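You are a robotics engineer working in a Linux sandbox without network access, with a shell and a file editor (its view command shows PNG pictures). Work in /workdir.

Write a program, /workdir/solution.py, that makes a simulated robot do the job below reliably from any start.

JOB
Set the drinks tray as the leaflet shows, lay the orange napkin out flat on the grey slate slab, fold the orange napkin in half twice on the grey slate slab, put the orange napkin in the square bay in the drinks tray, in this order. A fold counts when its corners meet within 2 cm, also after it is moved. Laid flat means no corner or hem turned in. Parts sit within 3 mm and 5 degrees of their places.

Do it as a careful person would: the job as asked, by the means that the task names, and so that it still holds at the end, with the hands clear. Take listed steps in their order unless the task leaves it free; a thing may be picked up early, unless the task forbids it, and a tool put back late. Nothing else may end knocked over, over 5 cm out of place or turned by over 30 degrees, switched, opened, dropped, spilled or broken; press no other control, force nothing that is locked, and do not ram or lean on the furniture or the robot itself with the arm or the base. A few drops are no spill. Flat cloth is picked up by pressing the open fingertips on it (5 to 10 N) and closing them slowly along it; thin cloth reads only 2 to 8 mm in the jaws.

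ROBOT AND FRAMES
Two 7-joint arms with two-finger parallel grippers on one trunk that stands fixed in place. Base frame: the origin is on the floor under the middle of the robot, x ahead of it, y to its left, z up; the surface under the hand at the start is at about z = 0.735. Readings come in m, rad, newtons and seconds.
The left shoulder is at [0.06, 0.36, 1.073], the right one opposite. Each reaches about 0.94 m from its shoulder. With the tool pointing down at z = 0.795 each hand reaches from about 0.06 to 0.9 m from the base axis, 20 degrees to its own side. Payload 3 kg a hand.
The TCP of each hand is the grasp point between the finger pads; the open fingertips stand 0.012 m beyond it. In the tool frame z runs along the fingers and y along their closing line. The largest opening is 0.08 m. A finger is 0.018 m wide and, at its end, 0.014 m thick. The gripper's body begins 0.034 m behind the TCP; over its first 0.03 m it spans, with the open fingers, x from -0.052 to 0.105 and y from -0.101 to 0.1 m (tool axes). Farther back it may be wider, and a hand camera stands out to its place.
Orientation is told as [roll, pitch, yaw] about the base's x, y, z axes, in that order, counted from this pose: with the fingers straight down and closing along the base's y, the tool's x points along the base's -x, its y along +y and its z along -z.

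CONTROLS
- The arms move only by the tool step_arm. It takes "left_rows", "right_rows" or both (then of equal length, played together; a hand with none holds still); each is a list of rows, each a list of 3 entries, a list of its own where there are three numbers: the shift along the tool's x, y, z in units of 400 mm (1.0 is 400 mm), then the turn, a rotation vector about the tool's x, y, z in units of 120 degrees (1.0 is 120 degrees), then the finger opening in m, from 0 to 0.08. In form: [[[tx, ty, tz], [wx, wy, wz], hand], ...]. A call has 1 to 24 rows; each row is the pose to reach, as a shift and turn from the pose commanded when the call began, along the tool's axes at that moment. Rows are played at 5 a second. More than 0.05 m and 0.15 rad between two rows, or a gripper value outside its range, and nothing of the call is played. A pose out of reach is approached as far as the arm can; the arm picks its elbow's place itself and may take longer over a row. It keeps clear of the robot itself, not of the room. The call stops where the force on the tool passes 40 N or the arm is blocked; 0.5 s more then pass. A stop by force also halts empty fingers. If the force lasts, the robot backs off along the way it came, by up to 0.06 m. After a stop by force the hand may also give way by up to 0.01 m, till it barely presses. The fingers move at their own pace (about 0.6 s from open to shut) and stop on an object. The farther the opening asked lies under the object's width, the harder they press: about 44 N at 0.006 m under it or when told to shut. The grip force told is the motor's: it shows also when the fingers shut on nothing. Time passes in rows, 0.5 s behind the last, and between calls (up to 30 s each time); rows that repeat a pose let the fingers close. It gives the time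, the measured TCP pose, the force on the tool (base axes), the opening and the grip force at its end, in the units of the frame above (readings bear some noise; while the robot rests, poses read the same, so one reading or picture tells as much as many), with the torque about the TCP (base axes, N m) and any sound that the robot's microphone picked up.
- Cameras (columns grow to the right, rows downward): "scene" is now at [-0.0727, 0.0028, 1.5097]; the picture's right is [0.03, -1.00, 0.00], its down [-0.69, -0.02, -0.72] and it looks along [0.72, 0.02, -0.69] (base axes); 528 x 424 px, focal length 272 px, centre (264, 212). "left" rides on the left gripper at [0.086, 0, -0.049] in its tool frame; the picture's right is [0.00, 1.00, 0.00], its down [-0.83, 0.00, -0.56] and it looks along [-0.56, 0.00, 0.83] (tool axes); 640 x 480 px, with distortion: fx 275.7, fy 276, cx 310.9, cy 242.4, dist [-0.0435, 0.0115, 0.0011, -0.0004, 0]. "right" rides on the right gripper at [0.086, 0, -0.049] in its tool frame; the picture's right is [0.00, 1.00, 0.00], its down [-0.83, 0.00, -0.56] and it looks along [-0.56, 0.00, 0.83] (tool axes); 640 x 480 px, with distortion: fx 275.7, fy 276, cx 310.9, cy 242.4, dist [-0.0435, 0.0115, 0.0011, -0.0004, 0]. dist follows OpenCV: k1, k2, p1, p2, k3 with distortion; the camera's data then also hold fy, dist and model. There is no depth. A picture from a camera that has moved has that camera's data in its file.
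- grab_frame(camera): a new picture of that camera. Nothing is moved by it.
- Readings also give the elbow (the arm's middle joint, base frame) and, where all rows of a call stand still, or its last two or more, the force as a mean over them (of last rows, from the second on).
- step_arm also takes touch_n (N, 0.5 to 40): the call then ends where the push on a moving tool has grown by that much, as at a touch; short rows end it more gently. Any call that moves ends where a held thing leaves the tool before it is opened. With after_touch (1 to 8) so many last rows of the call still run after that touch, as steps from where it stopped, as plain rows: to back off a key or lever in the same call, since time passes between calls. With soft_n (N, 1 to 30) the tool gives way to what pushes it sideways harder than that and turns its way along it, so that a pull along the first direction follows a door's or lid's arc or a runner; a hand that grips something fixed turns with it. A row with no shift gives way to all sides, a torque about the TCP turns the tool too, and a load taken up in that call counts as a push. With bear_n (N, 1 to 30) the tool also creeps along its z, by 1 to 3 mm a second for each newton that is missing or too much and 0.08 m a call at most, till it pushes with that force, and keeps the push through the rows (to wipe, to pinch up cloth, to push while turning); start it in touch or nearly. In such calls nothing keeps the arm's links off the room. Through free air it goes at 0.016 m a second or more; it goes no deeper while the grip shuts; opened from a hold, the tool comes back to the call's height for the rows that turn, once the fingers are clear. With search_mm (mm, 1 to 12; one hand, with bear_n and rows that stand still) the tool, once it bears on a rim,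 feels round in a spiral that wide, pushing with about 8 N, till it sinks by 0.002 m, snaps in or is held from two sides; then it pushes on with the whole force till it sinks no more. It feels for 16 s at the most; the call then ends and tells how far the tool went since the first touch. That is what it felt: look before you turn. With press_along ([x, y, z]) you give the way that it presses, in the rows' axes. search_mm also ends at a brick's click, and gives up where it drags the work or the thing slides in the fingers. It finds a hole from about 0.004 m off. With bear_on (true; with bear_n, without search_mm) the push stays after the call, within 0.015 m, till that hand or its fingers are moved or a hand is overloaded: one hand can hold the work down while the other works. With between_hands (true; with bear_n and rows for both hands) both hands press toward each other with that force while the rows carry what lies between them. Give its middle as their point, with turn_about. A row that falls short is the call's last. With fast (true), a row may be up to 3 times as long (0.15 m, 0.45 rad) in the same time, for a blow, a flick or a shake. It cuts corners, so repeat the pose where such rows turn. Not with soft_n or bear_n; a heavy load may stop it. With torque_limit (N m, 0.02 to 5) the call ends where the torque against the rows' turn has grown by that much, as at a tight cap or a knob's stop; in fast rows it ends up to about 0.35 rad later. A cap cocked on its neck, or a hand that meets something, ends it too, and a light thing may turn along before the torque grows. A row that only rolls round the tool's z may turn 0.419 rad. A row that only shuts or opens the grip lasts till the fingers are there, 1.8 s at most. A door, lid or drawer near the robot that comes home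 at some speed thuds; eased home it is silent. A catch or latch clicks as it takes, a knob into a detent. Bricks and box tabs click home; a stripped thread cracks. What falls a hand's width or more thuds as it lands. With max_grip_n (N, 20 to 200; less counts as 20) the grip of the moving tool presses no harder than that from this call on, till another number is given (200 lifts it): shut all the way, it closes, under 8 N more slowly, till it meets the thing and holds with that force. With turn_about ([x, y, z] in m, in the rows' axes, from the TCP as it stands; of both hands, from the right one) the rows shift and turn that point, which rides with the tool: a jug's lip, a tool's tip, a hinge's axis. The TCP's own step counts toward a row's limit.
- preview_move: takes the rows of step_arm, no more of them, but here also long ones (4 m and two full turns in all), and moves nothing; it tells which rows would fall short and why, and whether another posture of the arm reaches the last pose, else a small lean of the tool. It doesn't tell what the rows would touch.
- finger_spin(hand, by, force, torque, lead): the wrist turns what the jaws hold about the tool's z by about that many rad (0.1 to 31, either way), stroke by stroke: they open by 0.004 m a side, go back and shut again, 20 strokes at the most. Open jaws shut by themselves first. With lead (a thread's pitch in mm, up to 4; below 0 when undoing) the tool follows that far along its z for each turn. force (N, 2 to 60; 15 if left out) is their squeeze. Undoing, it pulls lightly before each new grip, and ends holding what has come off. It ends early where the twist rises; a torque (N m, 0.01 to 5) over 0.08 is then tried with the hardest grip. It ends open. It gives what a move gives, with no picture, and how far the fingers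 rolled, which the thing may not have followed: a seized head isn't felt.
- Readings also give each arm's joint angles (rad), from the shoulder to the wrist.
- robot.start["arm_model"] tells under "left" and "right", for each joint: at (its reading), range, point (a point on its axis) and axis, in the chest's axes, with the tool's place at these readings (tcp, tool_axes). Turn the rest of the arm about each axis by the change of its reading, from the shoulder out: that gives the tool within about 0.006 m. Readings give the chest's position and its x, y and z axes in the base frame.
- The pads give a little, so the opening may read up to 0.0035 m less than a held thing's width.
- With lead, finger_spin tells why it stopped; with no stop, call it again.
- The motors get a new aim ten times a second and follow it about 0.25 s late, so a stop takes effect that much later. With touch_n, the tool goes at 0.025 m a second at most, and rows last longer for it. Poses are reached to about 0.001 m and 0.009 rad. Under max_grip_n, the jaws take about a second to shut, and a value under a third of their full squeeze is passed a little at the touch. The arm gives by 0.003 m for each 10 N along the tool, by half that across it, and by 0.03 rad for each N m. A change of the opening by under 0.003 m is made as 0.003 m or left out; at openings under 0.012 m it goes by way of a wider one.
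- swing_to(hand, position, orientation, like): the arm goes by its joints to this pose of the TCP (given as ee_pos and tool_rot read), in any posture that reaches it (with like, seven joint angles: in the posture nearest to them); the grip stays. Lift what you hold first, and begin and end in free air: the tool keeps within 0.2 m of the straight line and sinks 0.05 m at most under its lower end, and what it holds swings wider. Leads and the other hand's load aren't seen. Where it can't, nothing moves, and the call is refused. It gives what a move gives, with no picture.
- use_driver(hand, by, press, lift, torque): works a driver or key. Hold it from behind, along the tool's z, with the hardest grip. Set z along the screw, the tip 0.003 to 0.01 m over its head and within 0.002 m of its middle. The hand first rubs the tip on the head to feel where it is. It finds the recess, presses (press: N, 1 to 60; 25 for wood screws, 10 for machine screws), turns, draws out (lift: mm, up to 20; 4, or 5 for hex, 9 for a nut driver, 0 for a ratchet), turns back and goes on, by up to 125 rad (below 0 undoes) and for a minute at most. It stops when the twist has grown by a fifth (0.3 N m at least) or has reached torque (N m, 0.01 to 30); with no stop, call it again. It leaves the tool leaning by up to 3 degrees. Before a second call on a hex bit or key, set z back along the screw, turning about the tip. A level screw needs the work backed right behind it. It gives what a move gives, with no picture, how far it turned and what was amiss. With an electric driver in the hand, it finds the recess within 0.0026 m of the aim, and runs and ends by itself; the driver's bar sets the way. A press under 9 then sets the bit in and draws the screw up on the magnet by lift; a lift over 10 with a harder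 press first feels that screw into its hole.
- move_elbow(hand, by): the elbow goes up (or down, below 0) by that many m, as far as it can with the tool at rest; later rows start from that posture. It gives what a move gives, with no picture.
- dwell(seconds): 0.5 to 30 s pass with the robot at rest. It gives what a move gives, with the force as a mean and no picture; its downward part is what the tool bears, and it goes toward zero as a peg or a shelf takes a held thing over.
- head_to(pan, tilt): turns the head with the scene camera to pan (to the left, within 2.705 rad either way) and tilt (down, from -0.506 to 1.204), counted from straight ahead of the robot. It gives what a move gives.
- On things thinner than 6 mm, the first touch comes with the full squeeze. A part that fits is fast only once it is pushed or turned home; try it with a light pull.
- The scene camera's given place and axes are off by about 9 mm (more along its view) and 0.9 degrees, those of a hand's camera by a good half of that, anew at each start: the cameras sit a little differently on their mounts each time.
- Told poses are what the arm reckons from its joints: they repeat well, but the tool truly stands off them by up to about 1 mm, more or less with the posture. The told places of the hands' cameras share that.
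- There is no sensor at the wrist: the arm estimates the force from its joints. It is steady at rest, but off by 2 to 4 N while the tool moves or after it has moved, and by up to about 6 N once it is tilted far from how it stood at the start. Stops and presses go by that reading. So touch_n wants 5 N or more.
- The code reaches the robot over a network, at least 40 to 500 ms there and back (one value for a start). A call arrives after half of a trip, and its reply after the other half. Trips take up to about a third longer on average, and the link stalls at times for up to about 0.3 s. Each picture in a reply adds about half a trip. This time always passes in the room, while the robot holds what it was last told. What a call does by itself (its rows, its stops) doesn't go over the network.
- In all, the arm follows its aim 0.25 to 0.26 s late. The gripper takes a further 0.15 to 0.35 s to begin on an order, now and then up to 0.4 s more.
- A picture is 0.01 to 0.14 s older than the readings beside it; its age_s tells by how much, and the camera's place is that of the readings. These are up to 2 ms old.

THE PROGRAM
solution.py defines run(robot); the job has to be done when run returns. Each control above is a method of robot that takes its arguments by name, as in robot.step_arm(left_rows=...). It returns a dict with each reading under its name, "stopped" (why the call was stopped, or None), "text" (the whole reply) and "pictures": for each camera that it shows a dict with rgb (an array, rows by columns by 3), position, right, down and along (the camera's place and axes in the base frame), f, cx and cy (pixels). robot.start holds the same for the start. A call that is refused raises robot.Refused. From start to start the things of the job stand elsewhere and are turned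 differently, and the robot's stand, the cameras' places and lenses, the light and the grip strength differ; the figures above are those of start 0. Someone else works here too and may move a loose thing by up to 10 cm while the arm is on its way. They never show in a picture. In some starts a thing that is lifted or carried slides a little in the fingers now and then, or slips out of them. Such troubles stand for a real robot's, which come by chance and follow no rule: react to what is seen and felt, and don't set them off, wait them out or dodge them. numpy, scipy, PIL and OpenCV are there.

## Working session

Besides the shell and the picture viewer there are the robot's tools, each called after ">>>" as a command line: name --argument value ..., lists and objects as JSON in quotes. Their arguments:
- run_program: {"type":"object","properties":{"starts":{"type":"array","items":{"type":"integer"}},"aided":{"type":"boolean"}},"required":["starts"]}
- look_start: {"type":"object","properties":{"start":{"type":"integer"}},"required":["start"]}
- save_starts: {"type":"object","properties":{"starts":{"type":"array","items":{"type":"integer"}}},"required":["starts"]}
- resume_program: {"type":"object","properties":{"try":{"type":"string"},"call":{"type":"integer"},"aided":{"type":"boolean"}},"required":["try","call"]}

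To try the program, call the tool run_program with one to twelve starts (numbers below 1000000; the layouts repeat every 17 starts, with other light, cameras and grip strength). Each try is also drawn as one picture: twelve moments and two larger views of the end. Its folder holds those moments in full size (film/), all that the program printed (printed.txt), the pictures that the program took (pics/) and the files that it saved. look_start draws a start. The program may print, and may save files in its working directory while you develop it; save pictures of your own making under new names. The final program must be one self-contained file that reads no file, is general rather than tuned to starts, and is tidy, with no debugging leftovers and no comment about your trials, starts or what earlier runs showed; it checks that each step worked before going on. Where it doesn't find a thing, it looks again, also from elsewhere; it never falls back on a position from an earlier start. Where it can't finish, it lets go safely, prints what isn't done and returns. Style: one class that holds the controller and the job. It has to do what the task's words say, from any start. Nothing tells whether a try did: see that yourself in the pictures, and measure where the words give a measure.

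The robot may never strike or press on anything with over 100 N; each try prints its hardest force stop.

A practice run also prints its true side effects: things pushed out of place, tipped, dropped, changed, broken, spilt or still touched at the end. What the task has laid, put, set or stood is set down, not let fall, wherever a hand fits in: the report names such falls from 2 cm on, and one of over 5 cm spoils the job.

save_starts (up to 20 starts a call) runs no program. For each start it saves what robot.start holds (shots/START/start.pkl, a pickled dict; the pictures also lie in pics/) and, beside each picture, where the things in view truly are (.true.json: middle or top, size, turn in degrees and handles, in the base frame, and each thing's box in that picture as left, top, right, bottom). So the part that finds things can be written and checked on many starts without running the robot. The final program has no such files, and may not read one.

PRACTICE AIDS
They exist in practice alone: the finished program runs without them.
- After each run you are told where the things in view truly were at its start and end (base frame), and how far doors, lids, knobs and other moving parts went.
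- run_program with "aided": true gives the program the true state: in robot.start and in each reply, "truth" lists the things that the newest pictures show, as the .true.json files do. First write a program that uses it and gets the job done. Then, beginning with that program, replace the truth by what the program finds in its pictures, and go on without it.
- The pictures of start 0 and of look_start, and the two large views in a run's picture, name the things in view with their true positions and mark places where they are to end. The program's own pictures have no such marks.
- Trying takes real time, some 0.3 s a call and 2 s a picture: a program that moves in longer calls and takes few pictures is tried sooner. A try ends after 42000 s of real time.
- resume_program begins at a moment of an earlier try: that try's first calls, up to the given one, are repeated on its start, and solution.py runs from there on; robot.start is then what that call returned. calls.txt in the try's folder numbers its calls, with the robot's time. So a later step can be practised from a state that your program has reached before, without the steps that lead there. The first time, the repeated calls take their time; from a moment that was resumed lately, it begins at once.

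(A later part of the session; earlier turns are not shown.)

```bash
cd /workdir; cat dev/p0_head.py dev/p1_motion.py dev/p2_camera.py
```

```text
"""Set the drinks tray, then spread the napkin on the slab, fold it twice and put it in the tray's bay."""

import contextlib
import itertools
from types import SimpleNamespace

import cv2
import numpy as np
from scipy import ndimage
from scipy.optimize import least_squares
from scipy.spatial.transform import Rotation

STEPS = ("set the drinks tray", "lay the napkin out flat", "fold the napkin twice", "put the napkin in the bay")
HANDS = ("left", "right")
SIDE = {"left": 1.0, "right": -1.0}
OTHER = {"left": "right", "right": "left"}
UP = np.array([0.0, 0.0, 1.0])
FINGERS_DOWN = np.diag([-1.0, 1.0, -1.0])
TABLE = 0.735

# Sections of a finger: z, half width, inner and outer face counted from the pad.
FINGER = ((0.012, 0.009, 0.0, 0.014), (-0.008, 0.009, 0.0, 0.016), (-0.009, 0.009, 0.005, 0.016),
          (-0.022, 0.011, 0.011, 0.026), (-0.04, 0.011, 0.009, 0.027))
# The hand as boxes (low and high corner) and drums (radius, from z, to z) in the tool frame.
HAND_BOXES = np.array([[(-19, -104, -122), (19, 104, -34)], [(-26, -65, -110), (26, 65, -58)], [(-32, 0, -157), (32, 90, -115)],
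                       [(-53, -17, -82), (-26, 17, -43)], [(72, -24, -88), (116, 24, -44)], [(26, -10, -100), (80, 10, -68)]]) / 1000
HAND_CORNERS = np.array([corner for box in HAND_BOXES for corner in itertools.product(*box.T)])
HAND_DRUMS = ((0.033, -0.11, -0.08), (0.044, -0.29, -0.107))
WRIST_BACK, WRIST_ASIDE, ARM_LENGTH = 0.207, 0.088, 0.719
REST_POSTURE = (-0.6, -0.5, 0.05, 2.7, 0.0, 1.0, -0.8)
# With the elbow out, a hand at the table's edge can point down and ahead: the postures for both.
EDGE_POSTURES = {"left": ((-1.4, 0.7, 1.3, 2.4, -1.0, 1.1, -0.8), (-1.8, 1.1, 1.3, 2.6, -2.3, 0.8, 0.0)),
                 "right": ((-0.1, 0.8, 1.0, 1.8, -0.9, 0.9, -0.3), (0.0, 0.9, 0.95, 1.95, -1.9, 0.7, 0.6))}
EYE, GAZE = np.array([0.086, 0.0, -0.049]), np.array([-0.56, 0.0, 0.83])

# The tray in its own frame: u runs from the bay to the glasses, v to the left of that.
TRAY_HALF = np.array([0.195, 0.102])
TRAY_TOP, TRAY_FLOOR = TABLE + 0.022, TABLE + 0.009
BAY_MIDDLE, BAY_HALF = np.array([-0.095, 0.0]), np.array([0.092, 0.094])
SEATS = {"decanter": [(0.036, 0.046)], "pot": [(0.036, -0.05)],
         "glass": [(u, v) for u in (0.106, 0.162) for v in (0.064, 0.0, -0.064)]}
SEAT_RADIUS = {"decanter": 0.0288, "pot": 0.0288, "glass": 0.0176}
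LEAFLET_WIDTH = 0.42

# The parts are round: (radius, height) from the foot up.
PROFILES = {kind: np.array(profile) / 1000 for kind, profile in {
    "decanter": [(26.5, 0), (28, 2.7), (28, 75), (12.9, 100), (12.2, 121), (14.3, 122.6), (14.9, 128)],
    "stopper": [(6.1, 0), (7.5, 3.2), (7.8, 15), (10, 15.2), (14.8, 18.2), (14.7, 30.7), (8.7, 37.3)],
    "pot": [(24.7, 0), (27.9, 3.2), (27.9, 46.6), (27.1, 48.2)],
    "lid": [(20.5, 0), (22.5, 5.8), (27.6, 6.1), (28.2, 10.6), (7.7, 15.6), (9, 27.5), (5.7, 31.2)],
    "glass": [(16.8, 0), (18.8, 54.2)],
    "ring": [(19, 0), (19, 16)]}.items()}
# Shapes whose outlines show within those of the parts.
INSIDES = {kind: np.array(profile) / 1000 for kind, profile in {
    "decanter": [(24.2, 6.5), (25.3, 73.5), (18.7, 84)],
    "pot": [(23.3, 48.2), (23.3, 48.4)],
    "lid": [(7.7, 15.6), (9, 27.5), (5.7, 31.2)],
    "glass": [(15.5, 11.4), (17, 53.8)]}.items()}
# What to look for round each part's axis: colour, height, inner and outer radius, weight.
MARKS = {
    "pot": [("yellow", 0.047, 0.0235, 0.028, 0.7), ("dark", 0.047, 0, 0.02, 0.5), ("dark", 0.047, 0.024, 0.028, -0.5), ("yellow", 0.047, 0.034, 0.04, -0.5)],
    "lid": [("yellow", 0.01, 0.012, 0.026, 0.8), ("green", 0.027, 0, 0.006, 0.4), ("green", 0.027, 0.012, 0.017, -0.8), ("yellow", 0.01, 0.033, 0.04, -0.8)],
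    "glass": [("green", 0.008, 0, 0.014, 0.6), ("green", 0.045, 0, 0.016, 0.6), ("green", 0.025, 0.025, 0.032, -1.0)],
    "decanter": [("wine", 0.012, 0, 0.023, 0.6), ("wine", 0.07, 0, 0.023, 0.6), ("wine", 0.04, 0.038, 0.05, -1.2)],
    "stopper": [("amber", 0.026, 0, 0.013, 1.2), ("amber", 0.026, 0.019, 0.027, -1.2)],
    "ring": [("walnut", 0.012, 0.008, 0.018, 1.2), ("walnut", 0.012, 0.024, 0.032, -1.5)]}
# What shows of each part however it lies: a colour, and the height and radius of a ball full of it.
BLOBS = {"pot": ("yellow", 0.022, 0.022), "lid": ("yellow", 0.008, 0.018), "glass": ("green", 0.027, 0.015),
         "decanter": ("wine", 0.043, 0.024), "stopper": ("amber", 0.024, 0.011)}
# The ways a fallen part may point: tilt from upright and step between headings, in degrees.
TUMBLES = ((0, 360), (22, 40), (45, 24), (68, 15), (90, 6), (112, 20), (137, 24), (179, 360))
# Freedoms of a fit are rows of a shift of the part's foot and a change of its axis.
SLIDING, FLOATING = np.eye(6)[:2], np.eye(6)[:3]
COUNTS = {"pot": 1, "lid": 1, "glass": 6, "decanter": 1, "stopper": 1, "ring": 1}
# How high over its foot the fingertips take each part, and how wide it is there.
GRIPS = {"decanter": (0.098, 0.027), "stopper": (0.0185, 0.029), "pot": (0.033, 0.056), "lid": (0.0175, 0.017), "glass": (0.035, 0.037)}
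# The part that each closure sits in, and how deep.
CLOSES = {"stopper": ("decanter", 0.015), "lid": ("pot", 0.006)}
# Where each hand looks from in a survey: x, y counted from the tray, z, yaw, pitch.
TOURS = {"left": ((0.66, 0.16, 0.98, 0.0, 0.15), (0.68, -0.01, 0.95, 0.0, 0.15), (0.74, 0.16, 0.98, -1.57, 0.1),
                  (0.73, 0.06, 0.94, -3.14, 0.45), (0.6, 0.1, 0.94, -3.14, 0.45)),
         "right": ((0.66, -0.02, 0.98, 0.0, 0.15), (0.64, -0.28, 0.98, 0.0, 0.15), (0.74, -0.18, 0.98, 1.57, 0.1),
                   (0.73, -0.04, 0.94, 3.14, 0.45), (0.59, -0.27, 0.95, 3.14, 0.45), (0.79, -0.3, 0.96, 3.14, 0.5))}
# Close looks at the empty tray, which pin down how each camera sits on its hand.
CLOSE_LOOKS = {"left": ((0.72, 0.08, 0.835, -1.4, 0.0), (0.75, 0.04, 0.835, -0.3, -0.15)),
               "right": ((0.74, -0.06, 0.835, 1.4, 0.0), (0.75, -0.02, 0.835, 0.3, -0.15))}
PITCHES, YAWS = np.radians(np.arange(-140, 141, 2.5)), np.radians(np.arange(-180, 180, 7.5))

NAPKIN = 0.26
# The strip of table top in front of the slab.
TABLE_MARGIN = 0.0295
# The height of the TCP with the fingertips on flat cloth, and the leans tried for that.
ON_CLOTH, LEANS = TABLE + 0.0135, sorted(np.arange(-0.6, 0.61, 0.03), key=abs)
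# The yaws at which the hands work side by side, with their cameras on the outside.
ABREAST = {"left": -np.pi / 2, "right": np.pi / 2}
# The outward directions of the right, far, left and near hem.
HEMS = np.array([(0.0, -1.0), (1.0, 0.0), (0.0, 1.0), (-1.0, 0.0)])
# How far a hem is slid out over the table's edge, and the tilt at which a finger gets under it there.
OVERHANG, SCOOP_TILT = 0.02, 0.65
# How far from a corner the fingers take the hem, and what the jaws read at least with cloth in them.
INSET, THINNEST = 0.014, 0.0004
# For each fold: the hem's length and, for each hand, how far it strokes out to its corner, how far it
# leans away from the other, and how far off it puts the hem down to allow for the way that settles.
FIRST_FOLD = dict(width=NAPKIN, strokes={"left": 0.03, "right": 0.03}, apart={"left": 0.0, "right": 0.24},
                  allowance={"left": (0.002, 0.003), "right": (0.001, -0.004)})
SECOND_FOLD = dict(width=NAPKIN / 2, strokes={"left": 0.025, "right": 0.0}, apart={"left": 0.12, "right": 0.24},
                   allowance={"left": (-0.006, 0.005), "right": (-0.006, -0.002)})


class Unfinished(Exception):
    """A step of the job could not be done."""


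class Mishap(Exception):
    """A move with the napkin went otherwise than planned."""


def attitude(yaw=0.0, pitch=0.0, roll=0.0):
    """Tool axes (as columns) for angles counted from the fingers-down pose."""
    return Rotation.from_euler("xyz", [roll, pitch, yaw]).as_matrix() @ FINGERS_DOWN


def turn_between(a, b):
    return Rotation.from_matrix(a.T @ b).as_rotvec()


def turned(axes, rotvec):
    return axes @ rotation(rotvec)


def swing(a, b):
    """The shortest rotation vector that takes direction a to direction b."""
    normal = np.cross(a, b)
    return unit(normal) * np.arctan2(length(normal), np.sum(a * b, axis=-1))[..., None]


def rotation(rotvec):
    return Rotation.from_rotvec(rotvec).as_matrix()


def length(v):
    return np.linalg.norm(v, axis=-1)


def unit(v):
    v = np.asarray(v, float)
    return v / np.maximum(length(v), 1e-12)[..., None]


def heading(angle):
    return np.stack([np.cos(angle), np.sin(angle)], axis=-1)


def bearing(v):
    return np.arctan2(v[..., 1], v[..., 0])


def across(v):
    return np.stack([-v[..., 1], v[..., 0]], axis=-1)


def wrap(angle, period=2 * np.pi):
    return (angle + period / 2) % period - period / 2


def ramp(value, low, high):
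    return np.clip((value - low) / (high - low), 0.0, 1.0)


def at(xy, z):
    """Points of the plan view lifted to height z."""
    xy = np.asarray(xy, float)[..., :2]
    return np.concatenate([xy, np.broadcast_to(z, xy.shape[:-1])[..., None]], axis=-1)


class DrinksTrayJob:
    def __init__(self, robot):
        self.robot = robot
        self.state = dict(robot.start)
        self.opening = {hand: 0.08 for hand in HANDS}
        chest = np.array(self.state["chest position"])
        self.shoulder = {hand: chest + self.state["arm_model"][hand]["point"][0] for hand in HANDS}
        self.mount = {camera: np.zeros(6) for camera in (*HANDS, "scene")}
        self.white = {camera: np.array([210.0, 203.0, 183.0]) for camera in self.mount}
        self.tray = self.slab = self.stage = None
        self.steps_done = 0
        self.parts = []
        self.held = {hand: None for hand in HANDS}
        self.pinching = set()
        self.leaflet = self.heap = np.zeros((0, 3))

    # ------------------------------------------------------------------ motion

    def pose(self, hand):
        roll, pitch, yaw = self.state[hand + "_tool_rot"]
        return np.array(self.state[hand + "_ee_pos"]), attitude(yaw, pitch, roll)

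    def width(self, hand):
        return self.state[hand + "_width"]

    def play(self, paths, **options):
        """Run equally long lists of (position, axes, opening), one a hand; gives the reason of a stop."""
        while any(paths.values()):
            lead = max(self.rows_needed(self.pose(hand), path[0], 0.048, 0.145) for hand, path in paths.items())
            paths = {hand: self.line(self.pose(hand), path[0], lead, path[0][2]) + path[1:] for hand, path in paths.items()}
            rows = {}
            for hand, path in paths.items():
                origin, axes = self.pose(hand)
                self.opening[hand] = path[:24][-1][2]
                rows[hand + "_rows"] = [[((p - origin) @ axes / 0.4).tolist(), (turn_between(axes, r) / np.radians(120)).tolist(), float(w)]
                                        for p, r, w in path[:24]]
            self.state.update(self.robot.step_arm(**rows, **options))
            if self.state["stopped"]:
                return self.state["stopped"]
            paths = {hand: path[24:] for hand, path in paths.items()}
        return None

    @staticmethod
    def rows_needed(start, end, step, turn=0.13):
        return max(1, int(np.ceil(max(length(end[0] - start[0]) / step, length(turn_between(start[1], end[1])) / turn))))

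    @staticmethod
    def line(start, end, count, opening):
        rotvec = turn_between(start[1], end[1])
        return [(start[0] + (end[0] - start[0]) * s, turned(start[1], rotvec * s), opening)
                for s in np.arange(1, count + 1) / count]

    def through(self, hand, poses, opening=None, step=0.04, **options):
        """Move one hand along straight lines through the poses."""
        opening = self.opening[hand] if opening is None else opening
        path, last = [], self.pose(hand)
        for pose in poses:
            path += self.line(last, pose, self.rows_needed(last, pose, step), opening)
            last = pose
        return self.play({hand: path}, **options)

    def move(self, hand, position=None, axes=None, opening=None, step=0.04, **options):
        position = self.pose(hand)[0] if position is None else np.asarray(position, float)
        axes = self.pose(hand)[1] if axes is None else axes
        return self.through(hand, [(position, axes)], opening, step, **options)

    def together(self, routes, step=0.04, **options):
        """Move both hands in time with each other through as many poses each."""
        paths, last = {hand: [] for hand in routes}, {hand: self.pose(hand) for hand in routes}
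        for poses in zip(*routes.values()):
            count = max(self.rows_needed(last[hand], pose, step) for hand, pose in zip(routes, poses))
            for hand, pose in zip(routes, poses):
                paths[hand] += self.line(last[hand], pose, count, self.opening[hand])
                last[hand] = pose
        return self.play(paths, **options)

    def fingers(self, hand, openings, **options):
        return self.play({hand: [(*self.pose(hand), w) for w in openings]}, **options)

    # ----------------------------------------------------------------- cameras

    def look(self, camera):
        return self.view_of(camera, self.robot.grab_frame(camera=camera)["pictures"][camera])

    def view_of(self, camera, picture):
        rgb = cv2.GaussianBlur(np.asarray(picture["rgb"], np.float32), (0, 0), 0.6)
        view = SimpleNamespace(
            camera=camera, rgb=rgb, origin=np.array(picture["position"], float),
            axes=Rotation.from_matrix(np.column_stack([picture[k] for k in ("right", "down", "along")])).as_matrix(),
            focal=np.array([picture["f"], picture.get("fy", picture["f"])]),
            centre=np.array([picture["cx"], picture["cy"]]), dist=np.array(picture.get("dist", np.zeros(5)), float),
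            free=np.ones(rgb.shape[:2], np.uint8))
        if camera in HANDS:
            view.tool, view.gap = self.pose(camera), self.width(camera)
            self.mask_fingers(view)
        return view

    def mask_fingers(self, view):
        """Mark the pixels that the camera's own hand covers."""
        position, axes = view.tool
        view.free[:] = 1
        for side in (-1, 1):
            for low, high in zip(FINGER[:-1], FINGER[1:]):
                corners = np.array([(x * half, side * (view.gap / 2 + y), z) for z, half, inner, outer in (low, high)
                                    for x in (-1, 1) for y in (inner, outer)])
                self.paint(view, view.free, position + corners @ axes.T, 0)
        palm = np.array([(x, y, -0.037) for x in (-0.02, 0.02) for y in np.linspace(-0.04, 0.04, 5)])
        view.free[max(0, int(self.project(view, position + palm @ axes.T)[:, 1].min())):] = 0
        margin = 4 if self.mount[view.camera].any() else 22
        view.free = cv2.erode(view.free, cv2.getStructuringElement(cv2.MORPH_ELLIPSE, (2 * margin + 1,) * 2))

    def paint(self, view, canvas, points, value):
        cv2.fillConvexPoly(canvas, cv2.convexHull(np.round(self.project(view, points)).astype(np.int32)), value)

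    def frame(self, view):
        """The camera's place and axes with the error of its mount taken out."""
        mount = self.mount[view.camera]
        return view.origin + view.axes @ mount[:3], turned(view.axes, mount[3:])

    def project(self, view, points):
        origin, axes = self.frame(view)
        local = (points - origin) @ axes
        depth = np.maximum(local[..., 2], 0.005)
        x, y = local[..., 0] / depth, local[..., 1] / depth
        k1, k2, p1, p2, k3 = view.dist[:5]
        r2 = np.minimum(x * x + y * y, 3.0)
        gain = 1 + r2 * (k1 + r2 * (k2 + r2 * k3)) + np.clip(2 * (p1 * y + p2 * x), -0.02, 0.02)
        return np.stack([x * gain + p2 * r2, y * gain + p1 * r2], axis=-1) * view.focal + view.centre

    @staticmethod
    def sample(image, pixels):
        flat = np.asarray(pixels, np.float32).reshape(-1, 2)
        padded = np.resize(flat, (-(-max(len(flat), 1) // 512), 512, 2))
        values = cv2.remap(image, padded, None, cv2.INTER_LINEAR, borderMode=cv2.BORDER_REPLICATE)
        return values.reshape(-1, *image.shape[2:])[:len(flat)].reshape(pixels.shape[:-1] + image.shape[2:])

    def in_sight(self, view, pixels, free=None):
        size = np.array(view.rgb.shape[1::-1])
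        return np.all((pixels > 2) & (pixels < size - 3), axis=-1) & (self.sample(view.free if free is None else free, pixels) > 0)

    @staticmethod
    def grid(low, high, pitch):
        return np.stack(np.meshgrid(*(np.arange(a, b, pitch) for a, b in zip(low, high)), indexing="ij"), axis=-1)

    def plan_view(self, view, points):
        """The colours at these points of the room, and which of them the view shows."""
        pixels = self.project(view, points)
        return self.sample(view.rgb, pixels), self.in_sight(view, pixels)

    def tones(self, view, rgb=None):
        """Redness, yellowness and lightness, each as a logarithm and counted from the bay's lining."""
        tone = np.log(((view.rgb if rgb is None else rgb) + 14.0) / (self.white[view.camera] + 14.0).astype(np.float32))
        return tone[..., 0] - tone[..., 1], tone[..., 1] - tone[..., 2], np.maximum(tone[..., 0], tone[..., 1])

    def edge_strength(self, view, pixels, normals, offsets, rising=False):
        """How sharply the colour changes along each normal; where rising is set, only getting brighter counts."""
        probes = pixels[:, None] + offsets[:, None] * normals[:, None]
        profile = sum(self.sample(view.rgb, probes + k * across(normals)[:, None]) for k in (-1, 0, 1)) / 3
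        slope = 2 * ndimage.gaussian_filter1d(profile, 1.1, axis=1, order=1, mode="nearest")
        return np.where(np.reshape(rising, (-1, 1)), np.maximum(slope.sum(-1), 0) / 3 ** 0.5, length(slope))

    def find_edges(self, view, pixels, normals, reach, rising=False, free=None):
        """Where the picture's edges cross these normals, and how clear they are (0 to 1)."""
        offsets = np.arange(-reach - 2, reach + 2.01, 0.5)
        strength = self.edge_strength(view, pixels, normals, offsets, rising)[:, 3:-3]
        middle, offsets = strength[:, 1:-1], offsets[4:-4]
        peaks = (middle >= strength[:, :-2]) & (middle > strength[:, 2:])
        best = np.argmax(peaks * middle * np.exp(-0.5 * (offsets / reach) ** 2), axis=1)
        rows = np.arange(len(best))
        before, peak, after = (strength[rows, best + k] for k in range(3))
        shift = offsets[best] + np.clip(0.25 * (after - before) / np.maximum(2 * peak - before - after, 1e-6), -0.5, 0.5)
        seen = np.all([self.in_sight(view, pixels + k * (reach + 1) * normals, free) for k in (-1, 0, 1)], axis=0)
        return pixels + shift[:, None] * normals, seen * peaks[rows, best] * ramp(peak, 3.0, 17.0)
```

```bash
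cd /workdir; cat dev/p3_trayvision.py dev/p4_partvision.py
```

```text
    # ---------------------------------------------------------- seeing the tray

    def on_tray(self, uv, tray=None):
        """Points of the tray's own frame in the plan of the room."""
        tray = self.tray if tray is None else tray
        uv = np.asarray(uv, float)
        return tray[:2] + uv[..., :1] * heading(tray[2]) + uv[..., 1:2] * across(heading(tray[2]))

    def in_tray(self, xy):
        offset = np.asarray(xy)[..., :2] - self.tray[:2]
        return np.stack([offset @ heading(self.tray[2]), offset @ across(heading(self.tray[2]))], axis=-1)

    def spot_tray(self, views, near=None):
        """The rough pose of the tray from its pale bay in dark wood, anywhere or near a given pose."""
        pitch = 0.004
        places = self.grid((0.36, -0.75), (1.16, 0.6), pitch)
        total, count = np.zeros(places.shape[:2]), np.zeros(places.shape[:2])
        for view in views:
            colours, seen = self.plan_view(view, at(places, TRAY_TOP - 0.005))
            if seen.any():
                level = np.log(colours + 25.0) @ [-1.0, 2.0, 0.0]
                total += seen * (level - np.median(level[seen]))
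                count += seen
        picture = (total / np.maximum(count, 1)).astype(np.float32)
        window = self.grid((-0.24, -0.24), (0.242, 0.242), pitch)
        best = (-1.0, None)
        for angle in np.radians(np.arange(-180, 180, 2.0)) if near is None else near[2] + np.radians(np.arange(-40, 41, 2.0)):
            uv = np.stack([window @ heading(angle), window @ across(heading(angle))], axis=-1)
            bay = np.all(np.abs(uv - BAY_MIDDLE) < BAY_HALF, axis=-1)
            body = np.all(np.abs(uv) < TRAY_HALF, axis=-1)
            around = np.all(np.abs(uv) < TRAY_HALF + 0.016, axis=-1).astype(np.float32)
            pattern = np.where(bay, 1.0, np.where(body, 0.0, 0.6))
            pattern = (around * (pattern - np.average(pattern, weights=around))).astype(np.float32)
            mean, square = (cv2.matchTemplate(picture ** k, around, cv2.TM_CCORR) for k in (1, 2))
            spread = np.sqrt(np.maximum(square - mean ** 2 / around.sum(), 0) + 0.01 * around.sum())
            match = cv2.matchTemplate(picture, pattern, cv2.TM_CCORR) / spread / np.linalg.norm(pattern)
            centres = places[:match.shape[0], :match.shape[1]] - window[0, 0]
            if near is not None:
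                match *= length(centres - near[:2]) < 0.13
            if match.max() > best[0]:
                best = (float(match.max()), np.append(centres.reshape(-1, 2)[match.argmax()], angle))
        return best[1]

    def tray_edges(self, view, bay_only):
        """Points (u, v, z) on the tray's edges that this view shows, their bright sides and their kinds."""
        eye = self.in_tray(self.frame(view)[0])
        points, bright, rising = [], [], []
        for axis, sign in itertools.product((0, 1), (-1, 1)):
            out, along = sign * np.eye(2)[axis], np.eye(2)[1 - axis]
            for middle, half, is_bay in ((BAY_MIDDLE, BAY_HALF, True), (np.zeros(2), TRAY_HALF, False)):
                inside = (eye - middle) @ out < half[axis]
                if is_bay or (inside and not bay_only):
                    steps = np.arange(0.016 - half[1 - axis], half[1 - axis] - 0.015, 0.005)
                    points.append(at(middle + out * half[axis] + steps[:, None] * along, TRAY_FLOOR if is_bay and inside else TRAY_TOP))
                    bright.append(np.tile(-out if is_bay else out, (len(steps), 1)))
                    rising.append(np.full(len(steps), is_bay))
        for kind, seats in ({} if bay_only else SEATS).items():
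            ring = heading(np.arange(0, 2 * np.pi, 0.004 / SEAT_RADIUS[kind]))
            for seat in seats:
                points.append(at(seat + SEAT_RADIUS[kind] * ring, TRAY_TOP))
                bright.append(ring)
                rising.append(np.full(len(ring), True))
        return np.concatenate(points), np.concatenate(bright), np.concatenate(rising)

    def match_tray(self, view, reach, free=None):
        points, bright, rising = self.tray_edges(view, reach > 8)
        pixels, beside, ahead = (self.project(view, at(self.on_tray(points[:, :2] + 0.001 * shift), points[:, 2]))
                                 for shift in (0 * bright, across(bright), bright))
        normals = across(unit(beside - pixels))
        normals *= np.sign(np.sum(normals * (ahead - pixels), axis=1))[:, None]
        found, weights = self.find_edges(view, pixels, normals, reach, rising, free)
        shown = self.in_sight(view, pixels, free)
        return SimpleNamespace(view=view, points=points[shown], found=found[shown], normals=normals[shown], weights=weights[shown])

    def tray_misfit(self, match, tray):
        pixels = self.project(match.view, at(self.on_tray(match.points, tray), match.points[:, 2]))
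        return np.sum((pixels - match.found) * match.normals, axis=1)

    def fit_tray(self, views, reaches=(5, 3, 2), calibrate=None):
        """Fit the tray's pose to its edges, and with it the mount of the camera to calibrate.

        Gives for each view the share of its edge points that agree."""
        masks = [self.unhidden(view) for view in views]
        for reach in reaches:
            matches = [self.match_tray(view, reach, free) for view, free in zip(views, masks)]

            def misfit(values):
                terms = [(values[:3] - self.tray) / [0.01, 0.01, 0.05]]
                if calibrate:
                    self.mount[calibrate] = values[3:].copy()
                    terms.append(values[3:] / np.repeat([0.003, 0.006], 3))
                return np.concatenate(terms + [m.weights * self.tray_misfit(m, values[:3]) for m in matches])

            start = np.concatenate([self.tray, self.mount[calibrate] if calibrate else []])
            values = least_squares(misfit, start, loss="soft_l1" if reach > 8 else "cauchy", f_scale=reach / 5, x_scale=0.001, max_nfev=25).x
            misfit(values)
            self.tray = values[:3]
        return [np.sum((np.abs(self.tray_misfit(m, self.tray)) < 1.2) & (m.weights > 0.05)) / max(len(m.points), 40) for m in matches]

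    def balance_colours(self, views):
        lining = at(self.on_tray(self.grid(BAY_MIDDLE - 0.05, BAY_MIDDLE + 0.05, 0.004)), TRAY_FLOOR)
        shades = [np.median(colours[seen], axis=0) for colours, seen in (self.plan_view(v, lining) for v in views) if seen.sum() > 50]
        self.white[views[0].camera] = np.median([shade for shade in shades if shade.max() < 245] or shades, axis=0)

    # --------------------------------------------------------- seeing the parts

    @staticmethod
    def part(kind, foot, axis=UP, seat=None):
        return SimpleNamespace(kind=kind, foot=np.array(foot, float), axis=np.array(axis, float), seat=seat)

    @staticmethod
    def to_room(part, local):
        """Points of a part's own frame (z along its axis) in the room."""
        return part.foot + local @ rotation(swing(UP, part.axis)).T

    def paint_part(self, view, canvas, part, value, grow=0.0):
        circle = heading(np.linspace(0, 2 * np.pi, 24, endpoint=False))
        hoops = self.to_room(part, np.array([at((r + grow) * circle, z) for r, z in PROFILES[part.kind]]))
        origin, axes = self.frame(view)
        if ((hoops - origin) @ axes[:, 2]).min() > 0.01:
            for k in range(len(hoops) - 1):
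                self.paint(view, canvas, hoops[k:k + 2].reshape(-1, 3), value)

    def unhidden(self, view, subject=None):
        """The pixels where no hand and no known part stands in front of the subject (the tray if there is none)."""
        free, eye = view.free.copy(), self.frame(view)[0]
        for part in self.parts:
            if subject is None:
                self.paint_part(view, free, part, 0, 0.002)
            elif part is not subject and length((part.foot - subject.foot)[:2]) > 0.02:
                if length((part.foot - eye)[:2]) < length((subject.foot - eye)[:2]):
                    self.paint_part(view, free, part, 0, 0.002)
        return free

    def colour_maps(self, view):
        """For each pixel, how much it looks like each of the parts' colours."""
        if not hasattr(view, "maps"):
            red, yellow, light = self.tones(view)
            view.maps = {
                "green": ramp(0.2 * yellow - red, 0.0, 0.15) * ramp(yellow, 0.08, 0.25),
                "yellow": ramp(red, -0.12, -0.02) * np.maximum(ramp(yellow - 2.3 * red, 0.05, 0.2), ramp(yellow - 1.5 * red, 0.2, 0.5)) * ramp(light, -1.3, -0.8),
                "amber": ramp(yellow - 0.6 * red, 0.3, 0.55) * ramp(red - 0.12 * yellow, 0.08, 0.2) * ramp(light, -0.9, -0.5),
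                "dark": ramp(-light, 0.55, 0.95),
                "orange": np.maximum(ramp(red, 0.5, 0.62), ramp(red - yellow, 0.18, 0.3)) * ramp(light, -0.7, -0.45),
                "wine": ramp(red - 0.8 * yellow, 0.12, 0.02) * np.maximum(ramp(-light, 0.5, 0.9), 0.6 * ramp(red, 0.15, 0.08)) * ramp(red, -0.3, -0.12),
                "walnut": ramp(red - 0.8 * yellow, 0.04, 0.14) * ramp(-light, 0.35, 0.75)}
        return view.maps

    def votes(self, views, marks, places):
        """How well these marks round each place account for the colours in the views."""
        score, pitch = np.zeros(places.shape[:2]), length(places[0, 1] - places[0, 0])
        for colour, height, inner, outer, weight in marks:
            total, count = np.zeros_like(score), np.zeros_like(score)
            for view in views:
                pixels = self.project(view, at(places, TABLE + height))
                seen = self.in_sight(view, pixels)
                total += seen * np.sqrt(self.sample(self.colour_maps(view)[colour], pixels))
                count += seen
            shared = (total / np.maximum(count, 1)) ** 2
            reach = int(outer / pitch) + 1
            radius = pitch * length(self.grid((-reach, -reach), (reach + 1, reach + 1), 1))
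            band = ((radius >= inner) & (radius <= outer)).astype(float)
            known = np.minimum(count, min(len(views), 2)) / min(len(views), 2)
            score += weight * cv2.filter2D(shared * known, -1, band / band.sum(), borderType=cv2.BORDER_CONSTANT)
        return score

    def outline(self, view, part):
        """Points on the part's outline in its own frame, their pixels and their outward normals there."""
        axes = self.to_room(part, np.eye(3)) - part.foot
        eye = axes @ (self.frame(view)[0] - part.foot)
        spacing = 2.5 * length(eye) / view.focal[0]
        points, tangents = [], []
        for profile in filter(np.any, (PROFILES[part.kind], INSIDES.get(part.kind))):
            spots, ways = [], []
            for r, z in profile:
                circle = heading(np.arange(0, 2 * np.pi, spacing / r))
                spots.append(at(r * circle, z))
                ways.append(at(across(circle), 0.0))
            for (r0, z0), (r1, z1) in zip(profile[:-1], profile[1:]):
                grazing = (r0 + (r1 - r0) / (z1 - z0) * (eye[2] - z0)) / max(length(eye[:2]), 1e-6)
                for side in (-1, 1) if abs(grazing) < 1 else ():
                    out = heading(bearing(eye) + side * np.arccos(grazing))
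                    low, way = at(r0 * out, z0), at((r1 - r0) * out, z1 - z0)
                    count = int(length(np.cross(way, unit(eye))) / spacing)
                    spots.append(low + (np.arange(count)[:, None] + 0.5) / max(count, 1) * way)
                    ways.append(np.tile(unit(way), (count, 1)))
            spots, ways = np.concatenate(spots), np.concatenate(ways)
            levels = np.union1d(profile[:, 1], np.arange(profile[0, 1], profile[-1, 1], 0.001))
            share = (levels - eye[2]) / (spots[:, 2:] - eye[2] + 1e-9)
            passing = length(eye[:2] + share[..., None] * (spots[:, None, :2] - eye[:2]))
            clear = np.max(np.interp(levels, profile[:, 1], profile[:, 0]) - passing, axis=1) < 0.0001
            points.append(spots[clear])
            tangents.append(ways[clear])
        points, tangents = np.concatenate(points), np.concatenate(tangents)
        pixels, ahead, outside = (self.project(view, self.to_room(part, p))
                                  for p in (points, points + 0.001 * tangents, points * [1.05, 1.05, 1]))
        normals = across(unit(ahead - pixels))
        return points, pixels, normals * np.sign(np.sum(normals * (outside - pixels), axis=1))[:, None]

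    def shifted(self, part, freedoms, amounts):
        change = np.asarray(amounts) @ freedoms
        return self.part(part.kind, part.foot + change[:3], unit(part.axis + change[3:]))

    @staticmethod
    def middle(part):
        return part.foot + part.axis * PROFILES[part.kind][-1, 1] / 2

    @staticmethod
    def pivoting(part, centre, about):
        """The freedom to turn about a line, scaled to the way made 4 cm from it."""
        return np.append(np.cross(about, part.foot - centre), np.cross(about, part.axis)) / 0.04

    def outline_terms(self, view, free, part, freedoms, above):
        points, pixels, normals = self.outline(view, part)
        keep = self.in_sight(view, pixels, free) & (points[:, 2] >= above)
        points, pixels, normals = points[keep], pixels[keep], normals[keep]
        nudged = [self.project(view, self.to_room(self.shifted(part, freedoms, 1e-4 * e), points)) for e in np.eye(len(freedoms))]
        return pixels, normals, np.sum((nudged - pixels) * normals, axis=-1).T / 1e-4

    def shift_onto_edges(self, views, masks, part, span, freedoms, above=0.0):
        """The best of a grid of moves by up to span along each freedom."""
        steps = np.linspace(-span, span, 21 if len(freedoms) < 3 else 13)
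        trials = np.array(list(itertools.product(steps, repeat=len(freedoms))))
        merit, count = -1e-3 * length(trials), 20
        for view, free in zip(views, masks):
            pixels, normals, slopes = self.outline_terms(view, free, part, freedoms, above)
            if len(pixels):
                moves = np.round(2 * slopes @ trials.T).astype(int)
                most = np.abs(moves).max() + 4
                strength = self.edge_strength(view, pixels, normals, np.arange(-most, most + 1) / 2)
                strength = ndimage.maximum_filter1d(strength, 1 + int(2 * np.median(length(slopes)) * (steps[1] - steps[0])), axis=1)
                merit += np.take_along_axis(strength / (strength + 12.0), moves + most, axis=1).sum(axis=0)
                count += len(pixels)
        part = self.shifted(part, freedoms, trials[merit.argmax()])
        part.quality = merit.max() / count
        return part

    def snap_to_edges(self, views, masks, part, reach, freedoms, above=0.0):
        """One least-squares step toward the edges within reach; the quality is the share of the outline on an edge."""
        normal, pull, agree = np.eye(len(freedoms)) / 0.002 ** 2, np.zeros(len(freedoms)), np.zeros(0)
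        for view, free in zip(views, masks):
            pixels, normals, slopes = self.outline_terms(view, free, part, freedoms, above)
            if len(pixels):
                found, clear = self.find_edges(view, pixels, normals, reach, free=free)
                gaps = np.sum((found - pixels) * normals, axis=1)
                weights = clear / (1 + (gaps / (0.35 * reach)) ** 2)
                normal += slopes.T @ (slopes * weights[:, None])
                pull += slopes.T @ (weights * gaps)
                agree = np.append(agree, (np.abs(gaps) < 1.3) & (clear > 0.1))
        part = self.shifted(part, freedoms, np.linalg.solve(normal, pull))
        part.quality = agree.sum() / max(len(agree), 20)
        return part

    def fit_part(self, views, part, span, freedoms=SLIDING, above=0.0):
        """The part moved by up to span along each freedom to where its outline meets the pictures' edges."""
        masks = [self.unhidden(view, part) for view in views]
        part = self.shift_onto_edges(views, masks, part, span, freedoms, above)
        for reach in (4, 2, 2, 2) if len(freedoms) > 2 and span > 0.004 else (2, 2, 2):
            part = self.snap_to_edges(views, masks, part, reach, freedoms, above)
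        return part

    def colour_vote(self, views, part):
        """How much of the part's colour the pictures show where it is taken to be."""
        colour, height, radius = BLOBS[part.kind]
        ball = part.foot + height * part.axis + 0.8 * radius * unit(self.grid((-2, -2, -2), (3, 3, 3), 1).reshape(-1, 3))
        votes = np.concatenate([self.sample(self.colour_maps(view)[colour], pixels)[self.in_sight(view, pixels)]
                                for view in views for pixels in [self.project(view, ball)]])
        return votes.sum() / max(len(votes), 1)

    def fit_tumbled(self, views, kind, centre):
        """The part that best fits the pictures with its blob near this point, whichever way it points."""
        _, height, radius = BLOBS[kind]
        masks = [self.unhidden(view, self.part(kind, centre)) for view in views]
        axes = np.concatenate([at(np.sin(tilt) * heading(np.arange(0, 6.28, step)), np.cos(tilt)) for tilt, step in np.radians(TUMBLES)])
        rough = [self.shift_onto_edges(views, masks, self.part(kind, centre - height * axis, axis), 0.006 + radius / 3, FLOATING) for axis in axes]
        fits = []
        for part in sorted(rough, key=lambda part: -part.quality)[:20]:
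            for reach in (6, 4, 4, 3, 2, 2, 2):
                tilts = [self.pivoting(part, self.middle(part), about) for about in rotation(swing(UP, part.axis)).T[:2]]
                part = self.snap_to_edges(views, masks, part, reach, np.vstack([FLOATING, tilts]))
            part.vote = self.colour_vote(views, part)
            fits.append(part)
        return max(fits, key=lambda part: part.quality + 0.2 * part.vote)

    def search_area(self):
        return self.grid((0.46, self.tray[1] - 0.56), (1.08, self.tray[1] + 0.42), 0.003)

    def detect(self, views, kind, count):
        """Up to count parts of this kind that stand on the table, away from the known ones."""
        places = self.search_area()
        score = self.votes(views, MARKS[kind], places)
        score[np.all(np.abs(self.in_tray(places)) < TRAY_HALF + 0.008, axis=-1)] = 0
        radius = PROFILES[kind][:, 0].max()
        for other in self.parts:
            if {kind, other.kind} != {"stopper", "ring"}:
                score[length(places - other.foot[:2]) < radius + PROFILES[other.kind][:, 0].max() - 0.006] = 0
        found = []
        while len(found) < count + 2 and score.max() > 0.2:
            best = np.unravel_index(score.argmax(), score.shape)
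            part = self.fit_part(views, self.part(kind, at(places[best], TABLE)), 0.007)
            part.vote = score[best]
            found.append(part)
            score[length(places - places[best]) < 1.7 * radius] = 0
        found = [part for part in found if part.quality > 0.55 and part.vote > 0.45]
        return sorted(found, key=lambda part: -part.vote * part.quality)[:count]

    def blobs(self, views, kind, count):
        """The likeliest points for a part of this kind in any pose, away from the known parts."""
        colour, _, radius = BLOBS[kind]
        places, heights = self.search_area(), radius + np.array([0.003, 0.014, 0.025])
        far = PROFILES[kind].max() / 2 + 0.018
        score = np.array([self.votes(views, [(colour, z, 0, radius, 1.0), (colour, z, far, far + 0.01, -1.0)], places) for z in heights])
        for point in self.leaflet[self.leaflet[:, 2] <= TABLE]:
            score[:, (places[..., 0] > point[0]) & (np.abs(places[..., 1] - point[1]) < 0.01)] = 0
        for other in self.parts:
            score[:, length(places - self.middle(other)[:2]) < PROFILES[other.kind][:, 0].max() + (0.012 if other.kind != "ring" else -1)] = 0
        found = []
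        while len(found) < count and score.max() > 0.1:
            level, *best = np.unravel_index(score.argmax(), score.shape)
            found.append(at(places[tuple(best)], TABLE + heights[level]))
            score[:, length(places - found[-1][:2]) < far] = 0
        return found

    def find_leaflet(self, views):
        """Points on the leaflet that leans behind the tray, for the hands to keep clear of."""
        places = self.grid((self.tray[0], self.tray[1] - 0.4), (1.1, self.tray[1] + 0.4), 0.004)
        pale, count = np.zeros(places.shape[:2]), np.zeros(places.shape[:2])
        for view in views:
            colours, seen = self.plan_view(view, at(places, TABLE))
            red, yellow, light = self.tones(view, colours)
            pale += seen & (red < 0.07) & (yellow < 0.08) & (light > -0.45)
            count += seen
        paper = (pale > 0.7 * count) & (count > 1) & np.any(np.abs(self.in_tray(places)) > TRAY_HALF + 0.005, axis=-1)
        paper = ndimage.binary_opening(paper, np.ones((2, 8)))
        columns = np.flatnonzero(paper.any(axis=0))
        if len(columns) > 20:
            foot = places[paper.argmax(axis=0)[columns], columns]
            foot = foot[np.abs(foot[:, 0] - np.percentile(foot[:, 0], 30)) < 0.025]
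            y = foot[0, 1] + np.arange(-0.01, LEAFLET_WIDTH + 0.02, 0.015)
            x = np.polyval(np.polyfit(foot[:, 1], foot[:, 0], 1), y) - 0.004
            self.leaflet = np.concatenate([at(np.c_[x + 0.4 * rise, y], TABLE + rise) for rise in np.arange(0, 0.28, 0.02)])

    def find_heap(self, views):
        """Points over the crumpled napkin, for the hands to keep clear of."""
        places = self.grid((0.51, self.tray[1]), (0.95, self.tray[1] + 0.65), 0.01)
        labels, _ = ndimage.label(self.votes(views, [("orange", 0.008, 0, 0.005, 1.0)], places) > 0.4)
        if labels.any():
            self.heap = at(places[labels == 1 + np.bincount(labels.ravel())[1:].argmax()], TABLE + 0.04)
```

```bash
cd /workdir; cat dev/p5_plan.py
```

```text
    # ------------------------------------------------------ reach and clearance

    def wrist(self, hand, positions, axes):
        """Where the wrist is for these poses of the tool, with the arm as little stretched as can be."""
        along = axes[..., 2]
        flange = positions - WRIST_BACK * along
        home = at(self.shoulder[hand] - flange, 0.0)
        return flange + WRIST_ASIDE * unit(home - np.sum(home * along, axis=-1)[..., None] * along)

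    def spare_reach(self, hand, positions, axes):
        return ARM_LENGTH - length(self.wrist(hand, positions, axes) - self.shoulder[hand])

    def within_reach(self, hand, position, axes):
        short = max(0.0, 0.002 - self.spare_reach(hand, position, axes))
        return position + short * unit(at(self.shoulder[hand] - position, 0.0)), axes

    def easy_yaw(self, hand, position):
        """The yaw at which the last joint is in the middle of its range."""
        return bearing(position - self.shoulder[hand]) - SIDE[hand] * np.pi / 4

    def surface_points(self, part):
        profile = PROFILES[part.kind]
        levels = np.union1d(profile[:, 1], np.arange(0, profile[-1, 1], 0.012))
        circle = heading(np.linspace(0, 2 * np.pi, 16, endpoint=False))
        return self.to_room(part, np.concatenate([at(np.interp(z, profile[:, 1], profile[:, 0]) * circle, z) for z in levels]))

    def obstacles(self, leave_out=None):
        deck = self.grid(-TRAY_HALF, TRAY_HALF + 0.002, 0.017)
        deck = at(self.on_tray(deck[np.any(np.abs(deck - BAY_MIDDLE) > BAY_HALF - 0.002, axis=-1)]), TRAY_TOP)
        corners = np.array([(1, 1), (-1, 1), (-1, -1), (1, -1), (1, 1)])
        walls = [at(self.on_tray(middle + half * np.linspace(corners[:-1], corners[1:], count).reshape(-1, 2)), TRAY_TOP)
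                 for middle, half, count in ((0.0, TRAY_HALF, 40), (BAY_MIDDLE, BAY_HALF, 20))]
        return np.concatenate([deck, *walls, self.leaflet, self.heap] + [self.surface_points(p) for p in self.parts if p is not leave_out])

    def clearance(self, hand, positions, axes, opening, points):
        """For each of the tool's poses, the gap between the hand and the table or the nearest point."""
        points = points[length(points - positions.mean(axis=0)) < 0.33]
        points = np.vstack([points, [[9.0, 9.0, 9.0]]]).astype(np.float32)
        x, y, z = np.moveaxis((points - positions[:, None].astype(np.float32)) @ axes.astype(np.float32), -1, 0)

        def outside(*gaps):
            depth = np.minimum(np.max(gaps, axis=0).min(axis=1), 0)
            return np.sqrt(sum(np.maximum(gap, 0) ** 2 for gap in gaps).min(axis=1)) + depth

        def beyond(value, low, high):
            return np.abs(value - float(low + high) / 2) - float(high - low) / 2

        gaps = [outside(*(beyond(v, a, b) for v, a, b in zip((x, y, z), low, high))) for low, high in HAND_BOXES]
        gaps += [outside(np.hypot(x, y) - radius, beyond(z, low, high)) for radius, low, high in HAND_DRUMS]
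        thickness = 0.015 + 0.012 * ramp(-z, 0.008, 0.022)
        gaps.append(1.6 * outside(np.abs(x) - 0.01, np.abs(np.abs(y) - (opening + thickness) / 2) - thickness / 2, beyond(z, -0.035, 0.012)))
        wrist = self.wrist(hand, positions, axes)
        for back in (0.0, 0.08, 0.16):
            joint = wrist + back * unit(self.shoulder[hand] - wrist)
            gaps += [length(points - joint[:, None]).min(axis=1) - 0.075, joint[:, 2] - 0.06 - TABLE]
        gaps.append(positions[:, 2] + (axes[:, 2] @ HAND_CORNERS.T).min(axis=1) - TABLE)
        return np.min(gaps, axis=0)

    def lean_and_twist(self, hand, position, axes):
        """The tool's lean as a rotation vector, and its yaw counted within the range of the last joint."""
        lean = swing(-UP, axes[..., 2])
        yaw = bearing(-(rotation(-lean) @ axes)[..., 0])
        easy = self.easy_yaw(hand, position)
        return lean, easy + wrap(yaw - easy)

    def sweep(self, hand, start, end, count):
        """Poses from start to end that take the wrist the way round that it can go."""
        (lean0, yaw0), (lean1, yaw1) = self.lean_and_twist(hand, *start), self.lean_and_twist(hand, *end)
        return [self.within_reach(hand, start[0] + (end[0] - start[0]) * s,
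                                  rotation(lean0 + (lean1 - lean0) * s) @ attitude(yaw0 + (yaw1 - yaw0) * s))
                for s in np.linspace(0, 1, count)]

    def travel(self, hand, position, axes, opening=None):
        """Rise as little as clears everything on the way, go over and sink to the pose."""
        position, (here, facing) = np.asarray(position, float), self.pose(hand)
        points = self.obstacles()
        lowest = max(here[2], position[2])
        for height in np.arange(lowest, max(lowest, 1.06) + 0.001, 0.015):
            route = self.sweep(hand, (at(here, height), facing), (at(position, height), axes), 16)
            if all(self.passes(hand, pose, points) for pose in route):
                break
        rise = self.line(self.pose(hand), route[0], self.rows_needed(self.pose(hand), route[0], 0.03), self.opening[hand])
        opening = self.opening[hand] if opening is None else opening
        rows = sum(max(length(b[0] - a[0]) / 0.04, length(turn_between(a[1], b[1])) / 0.13) for a, b in zip(route, route[1:]))
        over = [(*pose, opening) for pose in self.sweep(hand, route[0], route[-1], int(rows) + 2)]
        sink = self.line(route[-1], (position, axes), self.rows_needed(route[-1], (position, axes), 0.025), opening)
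        return self.play({hand: rise + over + over[-1:] + sink})

    def passes(self, hand, pose, points):
        if self.held[hand]:
            load = self.surface_points(self.carried(hand, pose))
            centre = load.mean(axis=0)
            under = length((points - centre)[:, :2]) < length((load - centre)[:, :2]).max() + 0.015
            if points[under, 2].max(initial=TABLE) + 0.012 > load[:, 2].min():
                return False
        return self.clearance(hand, pose[0][None], pose[1][None], 0.07, points)[0] > 0.018

    def swing_arm(self, hand, position, axes, posture=None):
        """Go by the joints to this pose, in the posture nearest to a given one; False if the arm cannot."""
        options = {"like": list(posture)} if posture else {}
        angles = Rotation.from_matrix(axes @ FINGERS_DOWN).as_euler("xyz")
        try:
            self.state.update(self.robot.swing_to(hand=hand, position=position.tolist(), orientation=angles.tolist(), **options))
        except self.robot.Refused:
            return False
        return True

    def park(self, hand):
        """Bring a hand out of the way, and its arm back to an easy posture."""
        rest = np.array([0.38, SIDE[hand] * 0.56, 1.03])
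        axes = attitude(self.easy_yaw(hand, rest))
        if length(self.pose(hand)[0] - rest) > 0.02:
            self.travel(hand, rest, axes)
        x, _, z = self.pose(hand)[0]
        if z > TABLE + (0.08 if x < 0.52 else 0.2) and np.abs(np.subtract(self.state[hand + "_joint angles"], REST_POSTURE)).max() > 0.5:
            if not self.swing_arm(hand, rest, axes, REST_POSTURE) and self.swing_arm(hand, rest, axes):
                self.swing_arm(hand, rest, axes, REST_POSTURE)

    def make_room_for(self, hand):
        self.park(OTHER[hand])
        joints = self.state[hand + "_joint angles"]
        if (abs(joints[2]) > 1.0 or abs(joints[4]) > 2.0) and not self.held[hand] and hand not in self.pinching:
            self.park(hand)

    def inspect(self, point, count=3, distance=0.25):
        """Pictures of a point from sides as different as one hand can get to."""
        hand = "left" if point[1] > 0.03 else "right"
        pitches, yaws = (angles.ravel() for angles in np.meshgrid([0.9, 0.6, 0.3, 0.1, -0.1], YAWS[::2]))
        axes = Rotation.from_euler("yz", np.c_[pitches, yaws]).as_matrix() @ FINGERS_DOWN
        positions, gazes = point - axes @ (EYE + distance * GAZE), axes @ GAZE
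        twist = np.abs(self.lean_and_twist(hand, positions, axes)[1] - self.easy_yaw(hand, positions))
        room = self.clearance(hand, positions, axes, 0.08, self.obstacles())
        merit = np.minimum(20 * self.spare_reach(hand, positions, axes), 0) - 10 * (twist > 2.7) - 10 * (room < 0.02) - 0.02 * twist
        self.make_room_for(hand)
        views, apart = [], 2.0 - gazes[:, 2]
        for _ in range(count):
            best = np.argmax(merit + apart)
            apart = np.minimum(apart, length(gazes - gazes[best]))
            self.travel(hand, positions[best], axes[best], 0.08)
            views.append(self.look(hand))
        return views
```

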